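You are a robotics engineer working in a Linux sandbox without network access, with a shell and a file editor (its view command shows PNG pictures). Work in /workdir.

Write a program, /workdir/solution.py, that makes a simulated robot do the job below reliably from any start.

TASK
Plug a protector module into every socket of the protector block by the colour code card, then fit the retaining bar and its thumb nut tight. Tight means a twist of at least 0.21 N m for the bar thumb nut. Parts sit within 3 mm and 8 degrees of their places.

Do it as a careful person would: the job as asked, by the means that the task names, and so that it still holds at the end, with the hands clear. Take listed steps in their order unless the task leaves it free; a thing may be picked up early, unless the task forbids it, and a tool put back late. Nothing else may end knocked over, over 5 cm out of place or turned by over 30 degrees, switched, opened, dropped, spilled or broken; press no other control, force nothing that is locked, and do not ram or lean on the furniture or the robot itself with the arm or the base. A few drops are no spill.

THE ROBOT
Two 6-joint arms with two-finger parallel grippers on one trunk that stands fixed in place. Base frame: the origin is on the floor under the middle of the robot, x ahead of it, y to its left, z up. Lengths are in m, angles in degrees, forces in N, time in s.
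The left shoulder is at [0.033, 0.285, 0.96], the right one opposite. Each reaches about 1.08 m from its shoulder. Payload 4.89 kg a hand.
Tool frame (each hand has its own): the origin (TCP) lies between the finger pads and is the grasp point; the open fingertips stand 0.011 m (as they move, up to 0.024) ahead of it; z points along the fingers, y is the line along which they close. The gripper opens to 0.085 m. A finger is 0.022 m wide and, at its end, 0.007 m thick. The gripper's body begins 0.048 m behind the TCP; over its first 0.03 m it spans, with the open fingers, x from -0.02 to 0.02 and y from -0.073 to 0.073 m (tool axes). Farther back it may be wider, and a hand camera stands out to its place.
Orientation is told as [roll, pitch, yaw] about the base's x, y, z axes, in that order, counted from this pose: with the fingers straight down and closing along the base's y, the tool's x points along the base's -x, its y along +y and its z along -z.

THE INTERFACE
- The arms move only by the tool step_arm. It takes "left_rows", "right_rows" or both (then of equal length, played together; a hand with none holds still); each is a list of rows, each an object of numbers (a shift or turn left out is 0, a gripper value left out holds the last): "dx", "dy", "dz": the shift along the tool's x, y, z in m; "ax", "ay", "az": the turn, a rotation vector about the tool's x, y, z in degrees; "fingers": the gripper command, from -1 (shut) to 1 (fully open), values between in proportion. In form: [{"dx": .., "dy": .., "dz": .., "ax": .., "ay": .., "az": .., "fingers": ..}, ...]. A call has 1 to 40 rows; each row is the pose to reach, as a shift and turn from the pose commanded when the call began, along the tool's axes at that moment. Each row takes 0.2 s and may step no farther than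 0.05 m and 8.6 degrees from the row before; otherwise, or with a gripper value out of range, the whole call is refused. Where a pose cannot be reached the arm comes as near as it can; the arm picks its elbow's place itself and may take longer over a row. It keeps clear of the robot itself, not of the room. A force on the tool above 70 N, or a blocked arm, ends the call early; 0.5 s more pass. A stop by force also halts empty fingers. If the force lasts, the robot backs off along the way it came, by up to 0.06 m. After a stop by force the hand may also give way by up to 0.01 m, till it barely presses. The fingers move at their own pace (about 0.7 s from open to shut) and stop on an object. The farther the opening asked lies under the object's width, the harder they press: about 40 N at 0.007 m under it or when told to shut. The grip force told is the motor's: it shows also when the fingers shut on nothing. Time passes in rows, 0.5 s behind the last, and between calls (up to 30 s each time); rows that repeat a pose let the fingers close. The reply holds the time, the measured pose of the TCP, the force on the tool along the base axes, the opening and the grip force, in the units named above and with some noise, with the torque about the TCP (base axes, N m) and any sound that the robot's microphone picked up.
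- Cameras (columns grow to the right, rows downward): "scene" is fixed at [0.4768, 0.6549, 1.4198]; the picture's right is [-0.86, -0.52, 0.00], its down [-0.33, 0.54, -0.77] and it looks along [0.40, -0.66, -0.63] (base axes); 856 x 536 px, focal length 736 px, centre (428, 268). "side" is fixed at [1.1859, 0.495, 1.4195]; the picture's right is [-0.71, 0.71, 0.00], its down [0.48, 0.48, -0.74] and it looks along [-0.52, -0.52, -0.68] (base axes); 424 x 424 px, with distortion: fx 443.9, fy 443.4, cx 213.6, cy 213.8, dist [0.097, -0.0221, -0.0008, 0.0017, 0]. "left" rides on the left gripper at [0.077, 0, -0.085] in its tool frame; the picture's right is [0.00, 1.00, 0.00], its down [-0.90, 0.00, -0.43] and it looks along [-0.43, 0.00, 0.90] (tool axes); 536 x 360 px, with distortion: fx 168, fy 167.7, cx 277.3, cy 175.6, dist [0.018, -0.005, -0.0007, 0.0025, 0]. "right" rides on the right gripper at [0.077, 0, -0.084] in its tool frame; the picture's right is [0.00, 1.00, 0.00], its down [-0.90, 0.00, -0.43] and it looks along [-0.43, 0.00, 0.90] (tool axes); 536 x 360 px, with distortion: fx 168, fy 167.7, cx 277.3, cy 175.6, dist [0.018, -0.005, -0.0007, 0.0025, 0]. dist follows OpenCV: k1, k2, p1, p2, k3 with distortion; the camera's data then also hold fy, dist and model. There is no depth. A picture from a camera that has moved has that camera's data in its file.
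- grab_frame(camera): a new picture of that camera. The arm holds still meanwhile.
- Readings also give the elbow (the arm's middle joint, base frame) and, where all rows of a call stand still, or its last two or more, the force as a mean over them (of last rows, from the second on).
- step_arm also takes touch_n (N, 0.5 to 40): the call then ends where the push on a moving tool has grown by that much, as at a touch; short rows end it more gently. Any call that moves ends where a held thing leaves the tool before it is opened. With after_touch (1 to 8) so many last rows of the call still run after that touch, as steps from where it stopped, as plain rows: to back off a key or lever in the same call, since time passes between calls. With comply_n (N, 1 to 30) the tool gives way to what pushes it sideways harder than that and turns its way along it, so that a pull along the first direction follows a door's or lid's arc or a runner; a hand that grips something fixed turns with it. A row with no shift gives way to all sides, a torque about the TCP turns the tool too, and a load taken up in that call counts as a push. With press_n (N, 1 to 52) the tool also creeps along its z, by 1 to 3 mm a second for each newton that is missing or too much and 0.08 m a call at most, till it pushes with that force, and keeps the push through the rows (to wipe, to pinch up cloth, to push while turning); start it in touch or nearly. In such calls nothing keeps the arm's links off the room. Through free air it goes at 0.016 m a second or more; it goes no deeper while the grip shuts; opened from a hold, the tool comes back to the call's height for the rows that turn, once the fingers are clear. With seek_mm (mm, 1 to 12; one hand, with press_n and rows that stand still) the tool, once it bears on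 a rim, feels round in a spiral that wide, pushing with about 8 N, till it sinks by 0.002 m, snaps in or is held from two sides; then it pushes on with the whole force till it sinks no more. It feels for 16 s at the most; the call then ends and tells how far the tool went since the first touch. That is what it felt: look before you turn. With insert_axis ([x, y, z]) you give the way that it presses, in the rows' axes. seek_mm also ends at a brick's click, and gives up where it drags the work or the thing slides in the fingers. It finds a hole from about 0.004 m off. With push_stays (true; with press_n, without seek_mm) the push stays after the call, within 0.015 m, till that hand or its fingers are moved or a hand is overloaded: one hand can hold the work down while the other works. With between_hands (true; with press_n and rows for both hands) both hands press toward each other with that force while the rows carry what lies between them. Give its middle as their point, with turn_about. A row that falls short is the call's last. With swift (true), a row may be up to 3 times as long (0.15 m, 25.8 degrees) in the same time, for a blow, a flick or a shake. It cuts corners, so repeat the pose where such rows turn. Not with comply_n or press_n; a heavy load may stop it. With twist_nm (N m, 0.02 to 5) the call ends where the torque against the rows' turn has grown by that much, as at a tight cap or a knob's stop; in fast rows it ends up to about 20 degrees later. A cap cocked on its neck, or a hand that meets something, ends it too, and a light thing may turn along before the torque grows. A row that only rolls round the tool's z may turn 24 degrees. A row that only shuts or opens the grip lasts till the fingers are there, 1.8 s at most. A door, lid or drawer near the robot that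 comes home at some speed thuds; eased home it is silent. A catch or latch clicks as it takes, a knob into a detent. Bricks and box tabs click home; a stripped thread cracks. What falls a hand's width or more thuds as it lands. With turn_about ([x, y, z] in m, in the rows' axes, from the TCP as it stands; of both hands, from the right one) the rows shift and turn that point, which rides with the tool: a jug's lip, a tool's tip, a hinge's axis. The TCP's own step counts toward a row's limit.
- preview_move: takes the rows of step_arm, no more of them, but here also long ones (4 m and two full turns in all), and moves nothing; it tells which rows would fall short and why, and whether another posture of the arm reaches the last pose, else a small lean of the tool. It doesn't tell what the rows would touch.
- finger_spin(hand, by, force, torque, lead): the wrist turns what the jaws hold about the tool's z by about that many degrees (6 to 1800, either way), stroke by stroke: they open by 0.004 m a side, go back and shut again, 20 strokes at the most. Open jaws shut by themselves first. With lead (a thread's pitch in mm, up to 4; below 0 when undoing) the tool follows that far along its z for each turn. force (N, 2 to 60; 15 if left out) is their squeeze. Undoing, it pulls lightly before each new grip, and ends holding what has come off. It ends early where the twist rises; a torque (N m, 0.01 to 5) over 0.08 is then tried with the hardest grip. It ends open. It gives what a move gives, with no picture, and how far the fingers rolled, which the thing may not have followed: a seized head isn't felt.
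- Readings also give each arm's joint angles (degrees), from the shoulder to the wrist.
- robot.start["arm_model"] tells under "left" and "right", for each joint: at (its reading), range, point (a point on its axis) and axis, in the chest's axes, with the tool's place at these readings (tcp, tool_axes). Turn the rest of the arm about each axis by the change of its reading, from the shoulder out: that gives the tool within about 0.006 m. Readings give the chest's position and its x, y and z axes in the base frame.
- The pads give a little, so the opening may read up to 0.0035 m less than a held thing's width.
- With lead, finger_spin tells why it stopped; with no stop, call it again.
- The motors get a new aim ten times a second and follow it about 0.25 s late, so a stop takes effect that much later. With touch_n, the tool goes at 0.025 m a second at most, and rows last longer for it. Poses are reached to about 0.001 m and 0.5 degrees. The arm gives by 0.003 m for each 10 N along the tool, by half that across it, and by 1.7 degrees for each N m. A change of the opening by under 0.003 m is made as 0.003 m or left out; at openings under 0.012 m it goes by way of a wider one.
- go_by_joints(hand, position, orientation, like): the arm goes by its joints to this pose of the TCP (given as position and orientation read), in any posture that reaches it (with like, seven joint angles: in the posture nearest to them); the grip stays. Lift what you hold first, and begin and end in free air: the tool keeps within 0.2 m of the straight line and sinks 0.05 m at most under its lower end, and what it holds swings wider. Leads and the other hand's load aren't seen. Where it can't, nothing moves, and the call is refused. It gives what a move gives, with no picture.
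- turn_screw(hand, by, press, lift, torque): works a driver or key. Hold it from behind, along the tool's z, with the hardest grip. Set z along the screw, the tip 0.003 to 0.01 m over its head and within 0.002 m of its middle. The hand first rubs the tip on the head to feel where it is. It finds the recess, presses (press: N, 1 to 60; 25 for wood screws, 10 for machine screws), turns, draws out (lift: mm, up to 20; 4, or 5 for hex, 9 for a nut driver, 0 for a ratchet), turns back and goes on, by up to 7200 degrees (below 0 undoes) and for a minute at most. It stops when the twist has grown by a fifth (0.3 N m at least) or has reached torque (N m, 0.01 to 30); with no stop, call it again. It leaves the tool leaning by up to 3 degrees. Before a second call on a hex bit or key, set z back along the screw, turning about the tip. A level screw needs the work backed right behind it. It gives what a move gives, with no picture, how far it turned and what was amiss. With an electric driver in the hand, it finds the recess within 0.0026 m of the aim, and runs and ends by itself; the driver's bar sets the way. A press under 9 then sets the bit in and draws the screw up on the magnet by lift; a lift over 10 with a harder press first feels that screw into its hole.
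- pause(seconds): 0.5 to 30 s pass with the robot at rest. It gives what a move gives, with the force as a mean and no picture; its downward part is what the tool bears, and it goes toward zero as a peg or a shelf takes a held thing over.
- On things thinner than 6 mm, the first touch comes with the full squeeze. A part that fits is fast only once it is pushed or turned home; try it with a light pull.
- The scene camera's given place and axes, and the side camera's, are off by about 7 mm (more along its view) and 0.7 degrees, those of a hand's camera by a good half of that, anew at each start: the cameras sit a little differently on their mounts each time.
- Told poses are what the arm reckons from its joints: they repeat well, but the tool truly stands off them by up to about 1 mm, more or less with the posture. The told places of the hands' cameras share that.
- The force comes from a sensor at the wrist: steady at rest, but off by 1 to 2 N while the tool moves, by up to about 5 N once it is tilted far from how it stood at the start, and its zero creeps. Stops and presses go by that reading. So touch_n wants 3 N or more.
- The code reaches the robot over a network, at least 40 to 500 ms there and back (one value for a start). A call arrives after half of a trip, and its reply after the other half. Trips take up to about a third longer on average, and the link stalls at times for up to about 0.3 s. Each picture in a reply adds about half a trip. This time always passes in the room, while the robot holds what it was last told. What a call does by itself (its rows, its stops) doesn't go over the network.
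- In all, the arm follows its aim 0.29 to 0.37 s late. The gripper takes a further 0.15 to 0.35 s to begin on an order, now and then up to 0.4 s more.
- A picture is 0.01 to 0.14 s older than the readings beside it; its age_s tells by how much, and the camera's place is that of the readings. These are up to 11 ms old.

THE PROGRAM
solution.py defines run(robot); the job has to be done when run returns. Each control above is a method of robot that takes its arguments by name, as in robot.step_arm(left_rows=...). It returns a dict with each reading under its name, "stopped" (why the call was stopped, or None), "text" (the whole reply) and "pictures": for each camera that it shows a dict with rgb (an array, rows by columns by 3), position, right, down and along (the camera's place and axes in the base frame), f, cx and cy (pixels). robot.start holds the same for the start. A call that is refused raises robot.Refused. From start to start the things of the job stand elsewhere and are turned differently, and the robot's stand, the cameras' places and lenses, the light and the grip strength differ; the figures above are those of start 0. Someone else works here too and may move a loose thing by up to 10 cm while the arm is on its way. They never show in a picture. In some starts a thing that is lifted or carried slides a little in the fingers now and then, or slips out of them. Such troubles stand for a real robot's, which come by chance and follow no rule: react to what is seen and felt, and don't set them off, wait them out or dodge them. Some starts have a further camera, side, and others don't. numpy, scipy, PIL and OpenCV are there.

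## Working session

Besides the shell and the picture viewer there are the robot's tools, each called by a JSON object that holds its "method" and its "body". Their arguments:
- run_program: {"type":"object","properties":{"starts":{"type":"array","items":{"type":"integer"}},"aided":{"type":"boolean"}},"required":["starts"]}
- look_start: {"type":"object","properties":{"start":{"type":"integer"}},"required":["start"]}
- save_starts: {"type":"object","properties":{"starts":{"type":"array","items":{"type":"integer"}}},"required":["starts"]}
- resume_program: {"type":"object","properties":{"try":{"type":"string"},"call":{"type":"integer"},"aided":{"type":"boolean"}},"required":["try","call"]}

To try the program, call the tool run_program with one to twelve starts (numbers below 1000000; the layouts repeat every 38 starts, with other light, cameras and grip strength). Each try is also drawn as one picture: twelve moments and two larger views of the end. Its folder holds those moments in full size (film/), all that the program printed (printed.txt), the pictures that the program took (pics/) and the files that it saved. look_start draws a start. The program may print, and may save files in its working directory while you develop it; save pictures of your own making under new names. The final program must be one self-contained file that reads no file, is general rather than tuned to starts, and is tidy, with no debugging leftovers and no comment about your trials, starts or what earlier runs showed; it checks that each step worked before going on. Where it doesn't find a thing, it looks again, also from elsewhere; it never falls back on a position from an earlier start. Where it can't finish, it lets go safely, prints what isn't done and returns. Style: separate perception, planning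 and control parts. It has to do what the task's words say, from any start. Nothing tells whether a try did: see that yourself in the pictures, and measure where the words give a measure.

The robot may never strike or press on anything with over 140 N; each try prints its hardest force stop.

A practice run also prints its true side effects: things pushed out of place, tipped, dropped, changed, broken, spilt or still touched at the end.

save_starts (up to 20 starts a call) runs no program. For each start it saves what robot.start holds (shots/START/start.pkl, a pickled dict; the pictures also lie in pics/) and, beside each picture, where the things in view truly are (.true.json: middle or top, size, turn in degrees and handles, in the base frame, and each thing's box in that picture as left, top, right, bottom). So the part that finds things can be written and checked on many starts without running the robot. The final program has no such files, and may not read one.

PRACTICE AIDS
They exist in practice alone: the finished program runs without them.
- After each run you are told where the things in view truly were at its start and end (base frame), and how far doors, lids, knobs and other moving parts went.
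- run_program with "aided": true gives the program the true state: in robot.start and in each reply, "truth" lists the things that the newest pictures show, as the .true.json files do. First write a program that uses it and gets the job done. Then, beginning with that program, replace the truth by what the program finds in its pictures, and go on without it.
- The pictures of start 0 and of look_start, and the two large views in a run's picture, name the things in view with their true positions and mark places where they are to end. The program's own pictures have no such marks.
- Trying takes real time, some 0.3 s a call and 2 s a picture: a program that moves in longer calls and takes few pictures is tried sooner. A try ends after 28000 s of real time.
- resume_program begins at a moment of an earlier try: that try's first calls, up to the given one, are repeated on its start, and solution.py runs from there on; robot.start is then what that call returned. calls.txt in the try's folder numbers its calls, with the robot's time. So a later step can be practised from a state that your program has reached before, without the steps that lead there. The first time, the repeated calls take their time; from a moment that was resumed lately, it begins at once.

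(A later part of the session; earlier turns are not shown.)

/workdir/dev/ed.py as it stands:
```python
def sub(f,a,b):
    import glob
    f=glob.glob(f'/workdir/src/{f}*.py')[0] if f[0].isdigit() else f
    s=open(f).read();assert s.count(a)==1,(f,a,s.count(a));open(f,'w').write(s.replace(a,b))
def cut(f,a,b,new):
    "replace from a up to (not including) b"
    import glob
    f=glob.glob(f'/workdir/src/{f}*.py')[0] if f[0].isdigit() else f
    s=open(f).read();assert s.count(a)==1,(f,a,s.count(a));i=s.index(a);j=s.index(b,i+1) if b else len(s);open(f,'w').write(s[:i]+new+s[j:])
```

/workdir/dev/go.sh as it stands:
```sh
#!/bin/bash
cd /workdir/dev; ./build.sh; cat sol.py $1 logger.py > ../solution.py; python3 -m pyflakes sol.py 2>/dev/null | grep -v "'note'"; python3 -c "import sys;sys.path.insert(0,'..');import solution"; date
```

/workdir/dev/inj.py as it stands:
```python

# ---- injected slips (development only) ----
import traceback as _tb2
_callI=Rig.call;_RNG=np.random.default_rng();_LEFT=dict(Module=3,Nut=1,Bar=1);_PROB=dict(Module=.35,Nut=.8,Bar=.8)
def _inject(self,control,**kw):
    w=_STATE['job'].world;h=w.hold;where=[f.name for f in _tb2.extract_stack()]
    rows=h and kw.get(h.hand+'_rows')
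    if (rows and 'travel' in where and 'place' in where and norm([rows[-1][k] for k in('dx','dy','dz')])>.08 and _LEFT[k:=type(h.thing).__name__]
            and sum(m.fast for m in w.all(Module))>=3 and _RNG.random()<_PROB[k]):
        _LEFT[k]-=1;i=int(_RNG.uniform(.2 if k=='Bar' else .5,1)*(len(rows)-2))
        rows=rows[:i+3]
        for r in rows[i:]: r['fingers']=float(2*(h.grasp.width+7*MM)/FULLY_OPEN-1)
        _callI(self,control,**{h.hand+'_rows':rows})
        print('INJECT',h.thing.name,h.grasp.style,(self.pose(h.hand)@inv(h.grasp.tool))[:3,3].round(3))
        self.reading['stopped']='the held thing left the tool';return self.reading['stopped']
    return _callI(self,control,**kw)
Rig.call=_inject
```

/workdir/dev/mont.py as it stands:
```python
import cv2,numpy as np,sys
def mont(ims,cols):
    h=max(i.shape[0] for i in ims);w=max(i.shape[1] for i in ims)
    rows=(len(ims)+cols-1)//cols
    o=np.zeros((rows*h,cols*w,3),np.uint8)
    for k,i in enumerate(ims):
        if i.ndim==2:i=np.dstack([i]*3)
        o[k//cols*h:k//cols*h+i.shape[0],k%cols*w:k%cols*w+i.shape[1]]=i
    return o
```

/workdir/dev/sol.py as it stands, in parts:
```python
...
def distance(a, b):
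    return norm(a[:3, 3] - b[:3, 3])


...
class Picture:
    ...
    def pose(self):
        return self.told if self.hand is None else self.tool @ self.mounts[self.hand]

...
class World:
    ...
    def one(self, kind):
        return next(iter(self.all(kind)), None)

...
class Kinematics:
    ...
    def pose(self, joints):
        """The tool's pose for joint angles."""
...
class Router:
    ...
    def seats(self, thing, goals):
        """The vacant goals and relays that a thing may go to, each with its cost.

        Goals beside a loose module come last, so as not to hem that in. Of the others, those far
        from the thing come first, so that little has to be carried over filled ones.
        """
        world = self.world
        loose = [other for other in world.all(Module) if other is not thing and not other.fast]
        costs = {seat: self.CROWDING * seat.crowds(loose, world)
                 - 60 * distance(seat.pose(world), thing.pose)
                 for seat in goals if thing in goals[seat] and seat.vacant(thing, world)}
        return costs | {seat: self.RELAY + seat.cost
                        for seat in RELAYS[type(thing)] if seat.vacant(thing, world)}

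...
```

```bash
cd /workdir/dev; python3 - <<'E'
from ed import *
sub('44','''        from the thing come first, so''','''        from the holder come first, so''')
sub('44','''        world = self.world
        loose = [other''','''        world, source = self.world, self.world.one(Holder) or thing
        loose = [other''')
sub('44','60 * distance(seat.pose(world), thing.pose)','60 * distance(seat.pose(world), source.pose)')
E
./go.sh inj.py
```

```text
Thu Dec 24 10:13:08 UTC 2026
```

{"method": "run_program", "body": {"starts": [1,6,13,19,22,26,29,33], "aided": true}}

```text
start 1: the program ran to its end; ended at 1218 s after 484 calls; force stops 0; side effects: none; picture: runs/020_start1/film.png
truly, at the start (base frame, m): protector block middle [0.783, 0.055, 0.77], turned -90.0 degrees; retaining bar middle [0.919, -0.203, 0.753], turned -87.0 degrees; protector module middle [0.721, -0.102, 0.748], turned -67.0 degrees; protector module middle [0.783, -0.263, 0.768], turned -90.0 degrees; protector module middle [0.683, -0.162, 0.748], turned 145.0 degrees; protector module middle [0.783, -0.179, 0.768], turned -90.0 degrees; protector module middle [0.825, -0.221, 0.768], turned -90.0 degrees; protector module middle [0.741, -0.221, 0.768], turned -90.0 degrees; protector module middle [0.783, -0.221, 0.768], turned -90.0 degrees; protector module middle [0.685, -0.279, 0.748], turned 10.0 degrees; protector module middle [0.862, -0.269, 0.748], turned -175.0 degrees; protector module middle [0.825, -0.137, 0.768], turned -90.0 degrees; protector module middle [0.783, -0.137, 0.768], turned -90.0 degrees; protector module middle [0.865, -0.169, 0.748], turned 167.0 degrees; bar thumb nut middle [0.839, -0.348, 0.752], turned -124.0 degrees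; module holder middle [0.783, -0.2, 0.75], turned -90.0 degrees
truly, at the end (base frame, m): protector block middle [0.783, 0.055, 0.77], turned -90.0 degrees; retaining bar middle [0.783, 0.055, 0.788], turned -90.0 degrees; protector module middle [0.802, -0.03, 0.779], turned 90.0 degrees; protector module middle [0.802, 0.106, 0.779], turned 90.0 degrees; protector module middle [0.802, 0.072, 0.779], turned 90.0 degrees; protector module middle [0.802, 0.038, 0.779], turned -90.0 degrees; protector module middle [0.802, 0.004, 0.779], turned -90.0 degrees; protector module middle [0.764, 0.106, 0.778], turned -90.0 degrees; protector module middle [0.764, 0.14, 0.779], turned -90.0 degrees; protector module middle [0.764, 0.004, 0.779], turned 90.0 degrees; protector module middle [0.764, 0.072, 0.779], turned -90.0 degrees; protector module middle [0.764, 0.038, 0.779], turned 90.0 degrees; protector module middle [0.802, 0.14, 0.779], turned -90.0 degrees; protector module middle [0.764, -0.03, 0.779], turned 90.0 degrees; bar thumb nut middle [0.783, 0.055, 0.804], turned 179.0 degrees

start 6: the program ran to its end; ended at 2561 s after 825 calls; force stops 0; side effects: prot module on the floor; picture: runs/020_start6/film.png
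truly, at the start (base frame, m): protector block middle [0.864, 0.21, 0.77], turned -84.0 degrees; retaining bar middle [1.012, -0.053, 0.753], turned -86.0 degrees; protector module middle [0.841, 0.013, 0.768], turned -90.0 degrees; protector module middle [0.883, -0.113, 0.768], turned -90.0 degrees; protector module middle [0.784, -0.006, 0.748], turned -136.0 degrees; protector module middle [0.883, -0.029, 0.768], turned -90.0 degrees; protector module middle [0.925, -0.071, 0.768], turned -90.0 degrees; protector module middle [0.794, -0.097, 0.748], turned 164.0 degrees; protector module middle [0.883, -0.071, 0.768], turned -90.0 degrees; protector module middle [0.841, -0.113, 0.768], turned -90.0 degrees; protector module middle [0.925, -0.113, 0.768], turned -90.0 degrees; protector module middle [0.944, 0.05, 0.748], turned 88.0 degrees; protector module middle [0.883, 0.013, 0.768], turned -90.0 degrees; protector module middle [0.959, -0.036, 0.748], turned 7.0 degrees; bar thumb nut middle [0.924, -0.189, 0.752], turned -139.0 degrees; module holder middle [0.883, -0.05, 0.75], turned -90.0 degrees
truly, at the end (base frame, m): protector block middle [0.864, 0.21, 0.77], turned -84.0 degrees; retaining bar middle [1.012, -0.053, 0.753], turned -86.0 degrees; protector module middle [0.875, 0.296, 0.779], turned -85.0 degrees; protector module middle [0.878, 0.263, 0.779], turned -85.0 degrees; protector module middle [0.85, 0.157, 0.779], turned 95.0 degrees; protector module middle [0.837, 0.293, 0.779], turned -84.0 degrees; protector module middle [0.888, 0.16, 0.779], turned -84.0 degrees; protector module middle [0.881, 0.229, 0.779], turned 96.0 degrees; protector module middle [0.885, 0.195, 0.779], turned -84.0 degrees; protector module middle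 [0.891, 0.127, 0.778], turned -84.0 degrees; protector module middle [0.217, -0.177, 0.008], turned 8.0 degrees; protector module middle [0.854, 0.124, 0.779], turned 95.0 degrees; protector module middle [0.84, 0.259, 0.779], turned -84.0 degrees; protector module middle [0.847, 0.191, 0.779], turned -84.0 degrees; bar thumb nut middle [0.924, -0.189, 0.752], turned -139.0 degrees

start 13: the program ran to its end; ended at 1194 s after 483 calls; force stops 0; side effects: none; picture: runs/020_start13/film.png
truly, at the start (base frame, m): protector block middle [0.833, 0.155, 0.77], turned -90.0 degrees; retaining bar middle [0.965, -0.132, 0.753], turned -91.0 degrees; protector module middle [0.791, -0.037, 0.768], turned -90.0 degrees; protector module middle [0.833, -0.163, 0.768], turned -90.0 degrees; protector module middle [0.734, -0.057, 0.748], turned -68.0 degrees; protector module middle [0.833, -0.079, 0.768], turned -90.0 degrees; protector module middle [0.875, -0.121, 0.768], turned -90.0 degrees; protector module middle [0.791, -0.121, 0.768], turned -90.0 degrees; protector module middle [0.833, -0.121, 0.768], turned -90.0 degrees; protector module middle [0.747, -0.183, 0.748], turned -12.0 degrees; protector module middle [0.873, -0.21, 0.748], turned 139.0 degrees; protector module middle [0.91, -0.001, 0.748], turned -116.0 degrees; protector module middle [0.833, -0.037, 0.768], turned -90.0 degrees; protector module middle [0.875, -0.079, 0.768], turned -90.0 degrees; bar thumb nut middle [0.862, -0.247, 0.752], turned -31.0 degrees; colour code card middle [0.956, 0.165, 0.79], turned -90.0 degrees
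truly, at the end (base frame, m): protector block middle [0.833, 0.155, 0.77], turned -90.0 degrees; retaining bar middle [0.939, -0.066, 0.749], turned -75.0 degrees; protector module middle [0.852, 0.24, 0.779], turned -90.0 degrees; protector module middle [0.814, 0.07, 0.779], turned 90.0 degrees; protector module middle [0.814, 0.104, 0.779], turned 90.0 degrees; protector module middle [0.814, 0.24, 0.779], turned -90.0 degrees; protector module middle [0.852, 0.104, 0.779], turned 90.0 degrees; protector module middle [0.852, 0.172, 0.778], turned 90.0 degrees; protector module middle [0.852, 0.138, 0.779], turned -90.0 degrees; protector module middle [0.852, 0.07, 0.778], turned 90.0 degrees; protector module middle [0.814, 0.172, 0.779], turned -90.0 degrees; protector module middle [0.814, 0.138, 0.779], turned -90.0 degrees; protector module middle [0.814, 0.206, 0.779], turned -90.0 degrees; protector module middle [0.852, 0.206, 0.779], turned -90.0 degrees; bar thumb nut middle [0.863, -0.244, 0.752], turned -30.0 degrees
truly, parts that move: connector cap slides from 0 (shut) to 2 (open) mm: 0 at the start, 0 to 0 on the way, 0 at the end

start 19: the program ran to its end; ended at 1375 s after 545 calls; force stops 0; side effects: none; picture: runs/020_start19/film.png
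truly, at the start (base frame, m): protector block middle [0.883, 0.255, 0.77], turned -90.0 degrees; retaining bar middle [1.005, -0.001, 0.753], turned -86.0 degrees; protector module middle [0.846, 0.078, 0.768], turned -97.0 degrees; protector module middle [0.872, -0.052, 0.768], turned -97.0 degrees; protector module middle [0.841, 0.037, 0.768], turned -97.0 degrees; protector module middle [0.883, 0.031, 0.768], turned -97.0 degrees; protector module middle [0.973, -0.019, 0.748], turned 0.0 degrees; protector module middle [0.836, -0.005, 0.768], turned -97.0 degrees; protector module middle [0.878, -0.01, 0.768], turned -97.0 degrees; protector module middle [0.847, -0.097, 0.748], turned 88.0 degrees; protector module middle [0.952, -0.061, 0.748], turned -14.0 degrees; protector module middle [0.93, 0.068, 0.768], turned -97.0 degrees; protector module middle [0.888, 0.073, 0.768], turned -97.0 degrees; protector module middle [0.925, 0.026, 0.768], turned -97.0 degrees; bar thumb nut middle [0.934, -0.133, 0.752], turned 48.0 degrees; module holder middle [0.88, 0.011, 0.75], turned -97.0 degrees
truly, at the end (base frame, m): protector block middle [0.883, 0.255, 0.77], turned -90.0 degrees; retaining bar middle [0.883, 0.255, 0.788], turned -90.0 degrees; protector module middle [0.902, 0.34, 0.779], turned -90.0 degrees; protector module middle [0.902, 0.306, 0.779], turned -90.0 degrees; protector module middle [0.864, 0.306, 0.779], turned -90.0 degrees; protector module middle [0.864, 0.34, 0.778], turned -90.0 degrees; protector module middle [0.864, 0.272, 0.779], turned 90.0 degrees; protector module middle [0.864, 0.204, 0.779], turned -90.0 degrees; protector module middle [0.902, 0.238, 0.779], turned -90.0 degrees; protector module middle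 [0.902, 0.272, 0.779], turned 90.0 degrees; protector module middle [0.902, 0.204, 0.779], turned 90.0 degrees; protector module middle [0.864, 0.238, 0.779], turned 90.0 degrees; protector module middle [0.902, 0.17, 0.779], turned 90.0 degrees; protector module middle [0.864, 0.17, 0.779], turned -90.0 degrees; bar thumb nut middle [0.883, 0.255, 0.804], turned 36.0 degrees

start 22: the program ran to its end; ended at 1716 s after 579 calls; force stops 0; side effects: none; picture: runs/020_start22/film.png
truly, at the start (base frame, m): protector block middle [0.733, 0.055, 0.77], turned -90.0 degrees; retaining bar middle [0.863, -0.206, 0.753], turned -96.0 degrees; protector module middle [0.633, -0.077, 0.748], turned -52.0 degrees; protector module middle [0.733, -0.263, 0.768], turned -90.0 degrees; protector module middle [0.691, -0.179, 0.768], turned -90.0 degrees; protector module middle [0.733, -0.179, 0.768], turned -90.0 degrees; protector module middle [0.775, -0.221, 0.768], turned -90.0 degrees; protector module middle [0.653, -0.209, 0.748], turned 170.0 degrees; protector module middle [0.733, -0.221, 0.768], turned -90.0 degrees; protector module middle [0.64, -0.285, 0.748], turned -142.0 degrees; protector module middle [0.775, -0.263, 0.768], turned -90.0 degrees; protector module middle [0.794, -0.1, 0.748], turned -87.0 degrees; protector module middle [0.71, -0.095, 0.748], turned 120.0 degrees; protector module middle [0.775, -0.179, 0.768], turned -90.0 degrees; bar thumb nut middle [0.732, -0.322, 0.752], turned 116.0 degrees; module holder middle [0.733, -0.2, 0.75], turned -90.0 degrees
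truly, at the end (base frame, m): protector block middle [0.733, 0.055, 0.77], turned -90.0 degrees; retaining bar middle [0.733, 0.055, 0.788], turned -90.0 degrees; protector module middle [0.714, 0.106, 0.779], turned -90.0 degrees; protector module middle [0.752, 0.106, 0.779], turned -90.0 degrees; protector module middle [0.752, 0.14, 0.779], turned -90.0 degrees; protector module middle [0.752, 0.038, 0.779], turned -90.0 degrees; protector module middle [0.752, 0.004, 0.779], turned -90.0 degrees; protector module middle [0.714, 0.004, 0.779], turned 90.0 degrees; protector module middle [0.714, 0.14, 0.779], turned -90.0 degrees; protector module middle [0.752, 0.072, 0.779], turned 90.0 degrees; protector module middle [0.714, 0.072, 0.779], turned -90.0 degrees; protector module middle [0.714, 0.038, 0.779], turned 90.0 degrees; protector module middle [0.752, -0.03, 0.778], turned 90.0 degrees; protector module middle [0.714, -0.031, 0.779], turned -90.0 degrees; bar thumb nut middle [0.733, 0.055, 0.804], turned 111.0 degrees; module holder middle [0.733, -0.2, 0.75], turned -90.0 degrees

start 26: the program ran to its end; ended at 1239 s after 574 calls; force stops 0; side effects: prot module on the floor; picture: runs/020_start26/film.png
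truly, at the start (base frame, m): protector block middle [0.883, 0.255, 0.77], turned -90.0 degrees; retaining bar middle [1.007, -0.003, 0.753], turned -90.0 degrees; protector module middle [0.838, 0.101, 0.748], turned 93.0 degrees; protector module middle [0.883, -0.063, 0.768], turned -90.0 degrees; protector module middle [0.841, 0.021, 0.768], turned -90.0 degrees; protector module middle [0.883, 0.021, 0.768], turned -90.0 degrees; protector module middle [0.925, -0.021, 0.768], turned -90.0 degrees; protector module middle [0.841, -0.021, 0.768], turned -90.0 degrees; protector module middle [0.883, -0.021, 0.768], turned -90.0 degrees; protector module middle [0.792, -0.025, 0.748], turned 129.0 degrees; protector module middle [0.925, -0.063, 0.768], turned -90.0 degrees; protector module middle [0.946, 0.1, 0.748], turned 113.0 degrees; protector module middle [0.883, 0.063, 0.768], turned -90.0 degrees; protector module middle [0.96, -0.001, 0.748], turned 179.0 degrees; bar thumb nut middle [0.914, -0.131, 0.752], turned 39.0 degrees
truly, at the end (base frame, m): protector block middle [0.883, 0.255, 0.77], turned -90.0 degrees; retaining bar middle [1.007, -0.003, 0.753], turned -90.0 degrees; protector module middle [0.902, 0.17, 0.779], turned 90.0 degrees; protector module middle [0.902, 0.306, 0.779], turned -90.0 degrees; protector module middle [0.902, 0.34, 0.779], turned -90.0 degrees; protector module middle [0.864, 0.34, 0.779], turned -90.0 degrees; protector module middle [0.864, 0.272, 0.779], turned 90.0 degrees; protector module middle [0.902, 0.272, 0.779], turned 90.0 degrees; protector module middle [0.902, 0.238, 0.779], turned -90.0 degrees; protector module middle [0.864, 0.204, 0.779], turned 90.0 degrees; protector module middle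 [0.902, 0.203, 0.779], turned -90.0 degrees; protector module middle [0.864, 0.17, 0.779], turned 90.0 degrees; protector module middle [0.864, 0.306, 0.779], turned -90.0 degrees; protector module middle [0.335, -0.279, 0.008], turned -147.0 degrees; bar thumb nut middle [0.885, -0.078, 0.772], turned 37.0 degrees
truly, parts that move: connector cap slides from 0 (shut) to 2 (open) mm: 0 at the start, 0 to 0 on the way, 0 at the end

start 29: the program ran to its end; ended at 2007 s after 710 calls; force stops 0; side effects: none; picture: runs/020_start29/film.png
truly, at the start (base frame, m): protector block middle [0.733, 0.255, 0.77], turned -90.0 degrees; retaining bar middle [0.854, -0.027, 0.753], turned -88.0 degrees; protector module middle [0.665, 0.101, 0.748], turned 134.0 degrees; protector module middle [0.733, -0.063, 0.768], turned -90.0 degrees; protector module middle [0.648, 0.005, 0.748], turned 21.0 degrees; protector module middle [0.733, 0.021, 0.768], turned -90.0 degrees; protector module middle [0.814, -0.039, 0.748], turned 16.0 degrees; protector module middle [0.691, -0.021, 0.768], turned -90.0 degrees; protector module middle [0.733, -0.021, 0.768], turned -90.0 degrees; protector module middle [0.633, -0.072, 0.748], turned -100.0 degrees; protector module middle [0.775, -0.063, 0.768], turned -90.0 degrees; protector module middle [0.775, 0.063, 0.768], turned -90.0 degrees; protector module middle [0.735, 0.103, 0.748], turned 96.0 degrees; protector module middle [0.775, 0.021, 0.768], turned -90.0 degrees; bar thumb nut middle [0.751, -0.12, 0.752], turned -104.0 degrees; colour code card middle [0.856, 0.265, 0.79], turned -90.0 degrees
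truly, at the end (base frame, m): protector block middle [0.733, 0.255, 0.77], turned -90.0 degrees; retaining bar middle [0.733, 0.255, 0.788], turned 90.0 degrees; protector module middle [0.714, 0.306, 0.779], turned 90.0 degrees; protector module middle [0.714, 0.17, 0.779], turned -90.0 degrees; protector module middle [0.752, 0.17, 0.778], turned 90.0 degrees; protector module middle [0.714, 0.34, 0.779], turned -90.0 degrees; protector module middle [0.752, 0.204, 0.779], turned 90.0 degrees; protector module middle [0.714, 0.205, 0.779], turned -90.0 degrees; protector module middle [0.752, 0.238, 0.779], turned -90.0 degrees; protector module middle [0.752, 0.34, 0.779], turned 90.0 degrees; protector module middle [0.714, 0.272, 0.778], turned 90.0 degrees; protector module middle [0.752, 0.306, 0.779], turned -90.0 degrees; protector module middle [0.752, 0.272, 0.779], turned 90.0 degrees; protector module middle [0.714, 0.238, 0.779], turned -90.0 degrees; bar thumb nut middle [0.733, 0.255, 0.804], turned -103.0 degrees
truly, parts that move: connector cap slides from 0 (shut) to 2 (open) mm: 0 at the start, 0 to 0 on the way, 0 at the end; coax stub plug slides from 0 (shut) to 12 (open) mm: 0 at the start, 0 to 0 on the way, 0 at the end

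start 33: the program ran to its end; ended at 1157 s after 482 calls; force stops 0; side effects: none; picture: runs/020_start33/film.png
truly, at the start (base frame, m): protector block middle [0.883, 0.105, 0.77], turned -90.0 degrees; retaining bar middle [1.011, -0.168, 0.753], turned -92.0 degrees; protector module middle [0.841, -0.087, 0.768], turned -90.0 degrees; protector module middle [0.883, -0.213, 0.768], turned -90.0 degrees; protector module middle [0.81, -0.124, 0.748], turned -2.0 degrees; protector module middle [0.883, -0.129, 0.768], turned -90.0 degrees; protector module middle [0.959, -0.175, 0.764], turned -123.0 degrees; protector module middle [0.806, -0.193, 0.748], turned 8.0 degrees; protector module middle [0.883, -0.171, 0.768], turned -90.0 degrees; protector module middle [0.8, -0.247, 0.748], turned 53.0 degrees; protector module middle [0.963, -0.235, 0.748], turned -12.0 degrees; protector module middle [0.957, -0.055, 0.748], turned -163.0 degrees; protector module middle [0.883, -0.087, 0.768], turned -90.0 degrees; protector module middle [0.925, -0.129, 0.768], turned -90.0 degrees; bar thumb nut middle [0.888, -0.288, 0.752], turned 143.0 degrees
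truly, at the end (base frame, m): protector block middle [0.883, 0.105, 0.77], turned -90.0 degrees; retaining bar middle [0.975, -0.043, 0.745], turned -86.0 degrees; protector module middle [0.902, 0.19, 0.779], turned -90.0 degrees; protector module middle [0.864, 0.02, 0.779], turned 90.0 degrees; protector module middle [0.902, 0.122, 0.778], turned 90.0 degrees; protector module middle [0.864, 0.19, 0.778], turned -90.0 degrees; protector module middle [0.864, 0.122, 0.779], turned -90.0 degrees; protector module middle [0.902, 0.02, 0.779], turned -90.0 degrees; protector module middle [0.902, 0.088, 0.779], turned -90.0 degrees; protector module middle [0.864, 0.156, 0.778], turned -90.0 degrees; protector module middle [0.902, 0.054, 0.779], turned -90.0 degrees; protector module middle [0.902, 0.156, 0.779], turned -90.0 degrees; protector module middle [0.864, 0.054, 0.779], turned -90.0 degrees; protector module middle [0.864, 0.088, 0.778], turned -90.0 degrees; bar thumb nut middle [0.888, -0.288, 0.752], turned 143.0 degrees
```

```bash
cd /workdir && ls runs | tail -30 && grep -E "INJECT|Trying|shove|Done|Not done|Error" runs/020_*/out.txt | head -150
```

```text
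017_start75
017_start77
017_start78
017_start79
017_start81
017_start95
017_start97
018_start1000
018_start1001
018_start1002
018_start1003
018_start1004
018_start1005
018_start1006
018_start1007
018_start1008
018_start1009
018_start1010
018_start1011
019_start1001
019_start1007
019_start1011
020_start1
020_start13
020_start19
020_start22
020_start26
020_start29
020_start33
020_start6
runs/020_start1/out.txt:INJECT green module ends [ 0.76 -0.26  0.82]
runs/020_start1/out.txt:Trying again: the green module slipped out of the right hand.
runs/020_start1/out.txt:Trying again: the right hand missed the green module.
runs/020_start1/out.txt:INJECT blue module ends [ 0.76 -0.26  0.82]
runs/020_start1/out.txt:Trying again: the blue module slipped out of the right hand.
runs/020_start1/out.txt:INJECT retaining bar end [0.8  0.03 0.83]
runs/020_start1/out.txt:Trying again: the retaining bar slipped out of the right hand.
runs/020_start1/out.txt:INJECT thumb nut head [ 0.81 -0.01  0.84]
runs/020_start1/out.txt:Trying again: the thumb nut slipped out of the right hand.
runs/020_start1/out.txt:Done: every socket has its module, the bar is on and the thumb nut is tight.
runs/020_start13/out.txt:INJECT green module handle [0.82 0.11 0.82]
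runs/020_start13/out.txt:Trying again: the green module slipped out of the right hand.
runs/020_start13/out.txt:INJECT green module edges [ 0.82 -0.16  0.82]
runs/020_start13/out.txt:Trying again: the green module slipped out of the right hand.
runs/020_start13/out.txt:INJECT retaining bar end [0.91 0.01 0.83]
runs/020_start13/out.txt:Trying again: the retaining bar slipped out of the right hand.
runs/020_start13/out.txt:Not done: fitting the retaining bar, tightening the thumb nut (Impasse: not found or out of reach: retaining bar).
runs/020_start19/out.txt:INJECT black module handle [0.9  0.24 0.82]
runs/020_start19/out.txt:Trying again: the black module slipped out of the left hand.
runs/020_start19/out.txt:INJECT black module tab [0.86 0.04 0.82]
runs/020_start19/out.txt:Trying again: the black module slipped out of the left hand.
runs/020_start19/out.txt:Trying again: the black module did not go into its place.
runs/020_start19/out.txt:INJECT black module handle [0.9  0.16 0.82]
runs/020_start19/out.txt:Trying again: the black module slipped out of the left hand.
runs/020_start19/out.txt:INJECT thumb nut head [ 0.85 -0.03  0.81]
runs/020_start19/out.txt:Trying again: the thumb nut slipped out of the right hand.
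runs/020_start19/out.txt:   #436 t1013 shove retaining bar right [-65.  -4.]
runs/020_start19/out.txt:INJECT retaining bar end [ 0.87 -0.01  0.82]
runs/020_start19/out.txt:Trying again: the retaining bar slipped out of the right hand.
runs/020_start19/out.txt:Done: every socket has its module, the bar is on and the thumb nut is tight.
runs/020_start22/out.txt:INJECT green module handle [ 0.76 -0.    0.82]
runs/020_start22/out.txt:Trying again: the green module slipped out of the right hand.
runs/020_start22/out.txt:Trying again: the blue module is not where it was.
runs/020_start22/out.txt:INJECT green module faces [ 0.71 -0.27  0.82]
runs/020_start22/out.txt:Trying again: the green module slipped out of the right hand.
runs/020_start22/out.txt:Trying again: the right hand has no room for the black module.
runs/020_start22/out.txt:Trying again: the left hand has no room for the black module.
runs/020_start22/out.txt:Trying again: the right hand has no room for the black module.
runs/020_start22/out.txt:   #340 t908 shove black module left [-66.   0.]
runs/020_start22/out.txt:INJECT retaining bar end [0.73 0.05 0.86]
runs/020_start22/out.txt:Trying again: the retaining bar slipped out of the right hand.
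runs/020_start22/out.txt:Trying again: the retaining bar slipped out of the right hand.
runs/020_start22/out.txt:Trying again: the retaining bar slipped out of the right hand.
runs/020_start22/out.txt:INJECT thumb nut head [0.74 0.03 0.84]
runs/020_start22/out.txt:Trying again: the thumb nut slipped out of the right hand.
runs/020_start22/out.txt:Done: every socket has its module, the bar is on and the thumb nut is tight.
runs/020_start26/out.txt:INJECT green module handle [0.9  0.24 0.82]
runs/020_start26/out.txt:Trying again: the green module slipped out of the left hand.
runs/020_start26/out.txt:INJECT thumb nut head [ 0.86 -0.04  0.81]
runs/020_start26/out.txt:Trying again: the thumb nut slipped out of the right hand.
runs/020_start26/out.txt:INJECT blue module shoulder [ 0.86 -0.02  0.82]
runs/020_start26/out.txt:Trying again: the blue module slipped out of the right hand.
runs/020_start26/out.txt:Not done: plugging in the modules, fitting the retaining bar, tightening the thumb nut (Impasse: not found or out of reach: blue module).
runs/020_start29/out.txt:Trying again: the black module slipped out of the left hand.
runs/020_start29/out.txt:INJECT green module handle [0.76 0.18 0.82]
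runs/020_start29/out.txt:Trying again: the green module slipped out of the left hand.
runs/020_start29/out.txt:INJECT red module handle [0.75 0.25 0.82]
runs/020_start29/out.txt:Trying again: the red module slipped out of the left hand.
runs/020_start29/out.txt:Trying again: the black module is not where it was.
runs/020_start29/out.txt:Trying again: the left fingers met something on their way to the black module.
runs/020_start29/out.txt:Trying again: the right fingers met something on their way to the black module.
runs/020_start29/out.txt:INJECT blue module handle [0.72 0.14 0.82]
runs/020_start29/out.txt:Trying again: the blue module slipped out of the left hand.
runs/020_start29/out.txt:INJECT retaining bar end [0.81 0.16 0.84]
runs/020_start29/out.txt:Trying again: the retaining bar slipped out of the left hand.
runs/020_start29/out.txt:INJECT thumb nut head [0.73 0.26 0.85]
runs/020_start29/out.txt:Trying again: the thumb nut slipped out of the left hand.
runs/020_start29/out.txt:Done: every socket has its module, the bar is on and the thumb nut is tight.
runs/020_start33/out.txt:Trying again: the right hand has no room for the black module.
runs/020_start33/out.txt:INJECT blue module ends [ 0.87 -0.2   0.82]
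runs/020_start33/out.txt:Trying again: the blue module slipped out of the right hand.
runs/020_start33/out.txt:INJECT blue module handle [0.9  0.16 0.82]
runs/020_start33/out.txt:Trying again: the blue module slipped out of the left hand.
runs/020_start33/out.txt:INJECT black module ends [ 0.86 -0.18  0.82]
runs/020_start33/out.txt:Trying again: the black module slipped out of the right hand.
runs/020_start33/out.txt:   #432 t1043 shove retaining bar right [-46.   2.]
runs/020_start33/out.txt:INJECT retaining bar end [0.92 0.02 0.84]
runs/020_start33/out.txt:Trying again: the retaining bar slipped out of the right hand.
runs/020_start33/out.txt:Not done: fitting the retaining bar, tightening the thumb nut (Impasse: not found or out of reach: retaining bar).
runs/020_start6/out.txt:INJECT black module handle [0.89 0.17 0.83]
runs/020_start6/out.txt:Trying again: the black module slipped out of the left hand.
runs/020_start6/out.txt:Trying again: the left hand missed the black module.
runs/020_start6/out.txt:INJECT red module handle [0.89 0.2  0.82]
runs/020_start6/out.txt:Trying again: the red module slipped out of the left hand.
runs/020_start6/out.txt:INJECT green module handle [ 0.84 -0.01  0.82]
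runs/020_start6/out.txt:Trying again: the green module slipped out of the right hand.
runs/020_start6/out.txt:Not done: plugging in the modules, fitting the retaining bar, tightening the thumb nut (Impasse: not found or out of reach: green module).
```

```bash
cd /workdir && cat dev/inj.py && cat src/70_job.py
```

```text
# ---- injected slips (development only) ----
import traceback as _tb2
_callI=Rig.call;_RNG=np.random.default_rng();_LEFT=dict(Module=3,Nut=1,Bar=1);_PROB=dict(Module=.35,Nut=.8,Bar=.8)
def _inject(self,control,**kw):
    w=_STATE['job'].world;h=w.hold;where=[f.name for f in _tb2.extract_stack()]
    rows=h and kw.get(h.hand+'_rows')
    if (rows and 'travel' in where and 'place' in where and norm([rows[-1][k] for k in('dx','dy','dz')])>.08 and _LEFT[k:=type(h.thing).__name__]
            and sum(m.fast for m in w.all(Module))>=3 and _RNG.random()<_PROB[k]):
        _LEFT[k]-=1;i=int(_RNG.uniform(.2 if k=='Bar' else .5,1)*(len(rows)-2))
        rows=rows[:i+3]
        for r in rows[i:]: r['fingers']=float(2*(h.grasp.width+7*MM)/FULLY_OPEN-1)
        _callI(self,control,**{h.hand+'_rows':rows})
        print('INJECT',h.thing.name,h.grasp.style,(self.pose(h.hand)@inv(h.grasp.tool))[:3,3].round(3))
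        self.reading['stopped']='the held thing left the tool';return self.reading['stopped']
    return _callI(self,control,**kw)
Rig.call=_inject
# ======================================================================================
# The job
# ======================================================================================

class Job:
    """Does the stages of the task in order, each checked before the next begins."""

    PATIENCE, MOST_STEPS = 14, 120  # setbacks in one stage; steps between two setbacks

    def __init__(self, robot):
        self.start, self.world, self.rig = robot.start, World(), Rig(robot)
        planner = Planner(robot.start, self.world, self.rig.mounts)
        self.router, self.mover = Router(planner), Mover(self.rig, planner)
        self.shover, self.lookout = Shover(self.router), Lookout(self.mover)
        self.hands = Hands(self.lookout, self.router)
        self.sockets = {}  # the name of the module that each socket is to get
        self.second_looks = 2

    def do(self):
        """Works as far as it can, tells what is not done, and ends with the hands clear."""
        stages = {"finding the parts and reading the card": self.survey,
                  "plugging in the modules": lambda: self.deliver(self.sockets),
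                  "fitting the retaining bar": lambda: self.deliver({BAR_SEAT: Bar.name}),
                  "tightening the thumb nut": self.fasten}
        try:
            for name, stage in list(stages.items()):
                self.persist(stage)
                del stages[name]
            print("Done: every socket has its module, the bar is on and the thumb nut is tight.")
        except Exception as reason:
            print(f"Not done: {', '.join(stages)} ({type(reason).__name__}: {reason}).")
            note("traceback")
        try:
            self.persist(self.stand_clear)
        except Exception as reason:
            print(f"Not done: taking the hands away ({type(reason).__name__}: {reason}).")
            note("traceback")

    def persist(self, stage):
        """Takes a stage up again, from how things then stand, after each setback."""
        for _ in range(self.PATIENCE):
            try:
                return stage()
            except Trouble as trouble:
                print(f"Trying again: {trouble}.")
        raise Impasse("there were too many setbacks")

    def survey(self):
        """Finds everything, and works out which colour each socket is to get."""
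        world, lookout = self.world, self.lookout
        bench = shift(0.75, 0, world.bench + BLOCK_HEIGHT)
        guesses = [find_block(Picture(data), bench, 1.0, step=3 * MM)
                   for data in self.start["pictures"].values()]
        guesses = [pose for _, pose in sorted(guesses, key=lambda guess: -guess[0])]
        hand = "left" if guesses[0][1, 3] > 0 else "right"
        world.things, world.absent = [], []
        block, card, holder = world.missing = [Block(bench), Card(bench), Holder(bench)]
        first, pictures = lookout.study_block(hand, guesses)
        world.put(block, first)
        services = lookout.read(block, block.pose, pictures, [hand])
        note("labels", services)
        block.pose, more = lookout.study_block(OTHER[hand], [first])
        block.pose[2, 3] = (block.pose[2, 3] + first[2, 3]) / 2
        world.bench = block.pose[2, 3] - BLOCK_HEIGHT
        card.pose = holder.pose = block.pose
        world.recognise(pictures, block.place)
        world.recognise(more, block.place)
        lookout.search()
        if world.absent:
            raise Trouble(f"the {world.absent[0].name} was not found")
        code = lookout.read(card, card.pose @ CARD_FACE, pictures + more)
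        modules = [Module(holder.pose, code[service]) for service in services]
        self.sockets = {seat: module.name for seat, module in zip(SOCKET_SEATS, modules)}
        world.lose(holder)
        world.missing += [Bar(holder.pose), Nut(holder.pose), *modules]
        lookout.search()
        bar = world.one(Bar)
        if bar and bar.place[2] > world.bench + REST_HEIGHT / 2:
            world.put(Rest(bar.pose), bar.pose, bar)
        note("surveyed")

    def deliver(self, wanted):
        """Brings a thing of the wanted name to each seat, and sees that it is there."""
        world = self.world
        for _ in range(self.MOST_STEPS):
            self.lookout.search()
            seated = {seat: thing for seat, name in wanted.items() for thing in world.things
                      if thing.name == name and world.one(Block) and seat.holds(thing, world)}
            if len(seated) == len(wanted):
                return self.lookout.inspect(seated.values())
            loose = [thing for thing in world.things if thing not in seated.values()]
            loose += [world.hold.thing] if world.hold else []
            strays = world.strays()
            goals = {seat: [thing for thing in (strays if seat.crowds(strays, world) else loose)
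                            if thing.name == name]
                     for seat, name in wanted.items() if seat not in seated}
            things = strays or list(dict.fromkeys(itertools.chain(*goals.values())))
            if world.hold:
                self.unload(goals)
            elif not self.advance(goals, things):
                self.look_again(things + world.absent)
        raise Impasse("the work did not get on")

    def unload(self, goals):
        """Does the next step with the held thing: toward a goal, or else toward putting it down."""
        if step := self.router.next_step(goals) or self.router.set_aside(self.world.hold.thing):
            self.hands.perform(step)
        else:
            self.hands.set_down(self.router.clearing())

    def advance(self, goals, things):
        """Picks a thing up for a goal, or makes one of some things easier to take, if it can."""
        step = self.router.next_step(goals)
        if not step or self.router.awkwardness(step) > Shover.COST:
            if clearing := self.router.make_room(things, Nut):
                step = clearing
            elif shove := self.shover.plan(things, step):
                note("shove", shove.thing, shove.hand, ((shove.end - shove.start)[:2, 3] / MM).round())
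                self.shover.tries[shove.thing] += 1
                self.hands.shove(shove)
                return True
        if step := step or self.router.make_room(self.world.strays(), Module):
            self.hands.perform(step)
        return bool(step)

    def look_again(self, things):
        """Has the things looked for once more, where no step can be found for any of them."""
        if not self.second_looks:
            raise Impasse("not found or out of reach: " + ", ".join(thing.name for thing in things))
        self.second_looks -= 1
        for thing in things:
            self.world.lose(thing)

    def fasten(self):
        """Sets the nut on its stud, unless it is on there, and turns it tight."""
        self.lookout.search()
        if not self.world.one(Nut) or not self.on_stud(self.world.one(Nut)):
            self.deliver({NUT_SEAT: Nut.name})
        nut = self.world.one(Nut)
        self.hands.tighten(min((Step(nut, hand, SPINNING_GRASP) for hand in HANDS),
                               key=self.router.effort))
        self.lookout.inspect([nut])
        if not nut.fast:
            raise Trouble("the thumb nut did not come tight")

    def on_stud(self, nut):
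        return self.world.one(Block) and nut.offset(NUT_HOME.pose(self.world)) < 5 * MM

    def stand_clear(self):
        """Puts down what is held, and takes both hands away from the work."""
        while self.world.hold:
            self.unload({})
        for hand in HANDS:
            self.mover.park(hand)


def run(robot):
    Job(robot).do()
```

```bash
cd /workdir && cat dev/lg.py && tail -40 runs/020_start6/out.txt | cut -c1-200 && ls runs/020_start6 runs/020_start6/film
```

```text
import pickle,glob,sys,time
sys.path.insert(0,'/workdir/dev')
from sol import *
from mont import mont
np.set_printoptions(suppress=True,precision=3,linewidth=200)
def rundirs(pat): return sorted(glob.glob(f'/workdir/runs/{pat}'),key=lambda d:(d.split('/')[-1][:3],int(d.split('start')[-1].split('_')[0])))
def load(d):
    if not d.startswith('/'): d=rundirs(d)[-1]
    return pickle.load(open(d+'/log.pkl','rb'))
def pics(L,mounts=None):
    P=[e for e in L if e['kind']=='pic']
    if mounts is None: mounts=dict(P[0]['mounts'])
    out=[]
    for e in P:
        d=dict(e['data']);d['rgb']=cv2.imdecode(d['rgb'],1)
        p=Picture(d,e['cam'] if e['cam'] in HANDS else None,e['tool'],e['opening'],mounts);p.e=e;out.append(p)
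    return out
def named(truth,n): return [t for t in truth if n in t['name']]
def zoom(p,c,r,s):
    M=np.array([[s,0,-(c[0]-r[0])*s],[0,s,-(c[1]-r[1])*s]],float)
    return cv2.warpAffine(np.clip(p.rgb[...,::-1],0,255).astype(np.uint8),M,(int(2*r[0]*s),int(2*r[1]*s)),flags=cv2.INTER_CUBIC),(lambda uv:(np.asarray(uv)-(np.array(c)-r))*s)
def wire(im,f,p,B,col=(0,255,255)):
    for C in B.corners():
        for i in range(8):
            for b in(1,2,4):
                if not i&b:
                    uv=f(p.project(np.linspace(C[i],C[i|b],6)));cv2.polylines(im,[np.round(uv*16).astype(np.int32)],False,col,1,cv2.LINE_AA,4)
def out(ims,cols): cv2.imwrite('/workdir/v/s.png',mont(ims,cols))
def true_mount(Q,B):
    h=Q[0].hand;M=Q[0].mounts;told=M[h].copy()
    for slack in (9,3):
        marks=[socket_marks(p,B,slack*MM) for p in Q]
        V=[(p,*map(np.array,zip(*m))) for p,m in zip(Q,marks) if len(m)>=3]
        def f(v):
            M[h]=told@motion(v[:6]);return np.r_[np.concatenate([p.project(apply(B,a)+v[6:])-b for p,a,b in V]).ravel()/.3,v[6:]/.0005]
        r=least_squares(f,np.zeros(9),x_scale=.005,loss='soft_l1');e=f(r.x)
    return r.x*1000,np.median(abs(e))*.3,len(e)//2
def grid(im,step,every=10):
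    H,W=im.shape[:2];im=np.ascontiguousarray(np.clip(im,0,255).astype(np.uint8))
    for x in range(-200,201,every):
        for y in range(-200,201,every):
            cv2.circle(im,(int(round((W-1)/2+x*MM/step)),int(round((H-1)/2-y*MM/step))),2 if x%50==0 and y%50==0 else 1,(0,0,255),-1)
    return im
def overlay(p,things,c=None,r=None,s=1.5):
    if c is None: c=p.size/2;r=p.size/2
    im,f=zoom(p,c,r,s);im=np.ascontiguousarray((255*(im/255.)**.75).astype(np.uint8))
    for t in things:
        for u in f(p.project(t.edges(t.pose,p.eye)[:,0])): cv2.circle(im,tuple(np.round(u).astype(int)),1,(255,0,255),-1)
    return im
def world_from(sn):
    w=World();w.bench=sn['bench']
    for k,c,pose,sup in sn['things']:
        t=globals()[k](pose,c) if k=='Module' else globals()[k](pose);w.put(t,pose);t.sup=sup
    for t in w.things: t.support=None if t.sup=='NoneType' else w.one(globals()[t.sup])
    return w

def topview(w,c=None,k=1400,size=(700,700)):
    H=w.one(Holder).place if c is None else c;im=np.full((*size,3),255,np.uint8)
    f=lambda p:np.round(np.c_[size[1]/2-(p[:,1]-H[1])*k,size[0]/2-(p[:,0]-H[0])*k]*16).astype(np.int32)
    for t in w.things:
        for C in t.shape().corners():
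            cv2.polylines(im,[cv2.convexHull(f(C))],True,(0,0,255) if isinstance(t,Module) and t.support is None else (0,120,200) if isinstance(t,Rest) else (0,0,0),1,cv2.LINE_AA,4)
    return im,f

import json,os
def raw_pics(run,ref):
    "pictures of an unlogged run, with the mounts of a logged run of the same start"
    L=load(ref);st=L[0]['start'];M=dict([e for e in L if e['kind']=='pic'][-1]['mounts'])
    class R: start=st
    told=Rig(R).told_mounts;P=[]
    grabs=[l.split() for l in open(rundirs(run)[-1]+'/calls.txt') if 'grab_frame' in l]
    F=[f for f in sorted(glob.glob(rundirs(run)[-1]+'/pics/*.json')) if not os.path.basename(f).startswith('000') and 'true' not in f]
    for f,g in zip(F,grabs):
        d=json.load(open(f));d['rgb']=cv2.imread(f[:-4]+'png')[...,::-1];h=f[:-5].split('_')[-1]
        p=Picture(d,h,Picture(d).told@inv(told[h]),FULLY_OPEN,M);p.n=int(g[0]);p.t=float(g[1]);P.append(p)
    return L,M,P
 #743 t2355 route black module [0.96 0.18 0.77] L:edges+20>shelf R:edges L:handle>S6
   #745 t2368 confirm black module 0.78/55 moved [ 0.  -0.8 -0.8  0.   0.5 -0.4] err(1.6 -0.4 -1.3 -0.1° tilt 131)
   #748 t2374 closed in black module 0.5
   #749 t2376 took black module 0.4 err(0.6 -0.4 -1.3 -0.1° tilt 130)
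 #750 t2378 route black module [0.96 0.18 0.81]>shelf R:edges L:handle>S6
   #752 t2385 confirm module holder 0.88/250 moved [ 0.5  0.3  0.   0.   0.  -0.1] err(-0.0 -0.0 0.1 0.1° tilt 0)
   #755 t2392 sunk black module -1.3  (0, 0) err(0.1 -0.0 -1.3 -0.9° tilt 88)
 #757 t2396 route black module [ 0.86 -0.03  0.77] R:edges L:handle>S6
   #760 t2407 confirm module holder 0.86/355 moved [-0.6 -0.1  0.   0.   0.   0.1] err(-0.1 0.6 0.1 0.2° tilt 0)
   #760 t2407 confirm black module 0.81/71 moved [-0.   0.   0.2  0.  -0.  -0. ] err(-0.2 0.8 0.1 -0.8° tilt 90)
   #762 t2412 closed in black module 0.2
   #763 t2413 took black module 0.0 err(-0.2 0.8 0.1 0.2° tilt 90)
 #764 t2416 route black module [ 0.86 -0.04  0.81] L:handle>S6
   #770 t2433 closed in black module -1.9
   #771 t2435 took black module -0.2 err(-0.5 1.0 -0.4 0.1° tilt 45)
 #773 t2438 route black module [0.89 0.08 0.83]>S6
   #776 t2447 confirm protector block 0.76/521 moved [-0.4  0.2  0.   0.   0.  -0.2] err(0.0 0.0 0.1 -0.4° tilt 0)
   #776 t2447 held black module 0.94/21 moved [ 0.5 -0.   0.1 -0.  -0.3  0. ] err(-0.0 0.1 0.1 -0.4° tilt 0)
   #778 t2455 sunk black module -0.1 snap (0, 0) err(-0.4 -0.0 0.5 -0.4° tilt 0)
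 #780 t2459 route None
   #812 t2516 studied green module 0.47/107 moved [-226.3  141.9  -64.4   -1.6    3.4  177.2] err(97.7 20.6 -7.4 -8.7° tilt 0) 1
 #824 t2554 route None
Not done: plugging in the modules, fitting the retaining bar, tightening the thumb nut (Impasse: not found or out of reach: green module).
   #824 t2554 traceback Traceback (most recent call last):
  File "solution.py", line 2474, in do
    self.persist(stage)
    ~~~~~~~~~~~~^^^^^^^
  File "solution.py", line 2490, in persist
    return stage()
  File "solution.py", line 2469, in <lambda>
    "plugging in the modules": lambda: self.deliver(self.sockets),
                                       ~~~~~~~~~~~~^^^^^^^^^^^^^^
  File "solution.py", line 2548, in deliver
    self.look_again(things + world.absent)
    ~~~~~~~~~~~~~~~^^^^^^^^^^^^^^^^^^^^^^^
  File "solution.py", line 2576, in look_again
    raise Impasse("not found or out of reach: " + ", ".join(thing.name for thing in things))
<run_path>.Impasse: not found or out of reach: green module

real 4320 cpu 936
runs/020_start6:
calls.txt
film
film.png
log.pkl
out.txt
pics
printed.txt
solution.py

runs/020_start6/film:
00_0s.png
01_53s.png
02_119s.png
03_167s.png
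04_299s.png
05_500s.png
06_854s.png
07_1176s.png
08_1453s.png
09_1697s.png
10_2118s.png
11_2561s.png
```

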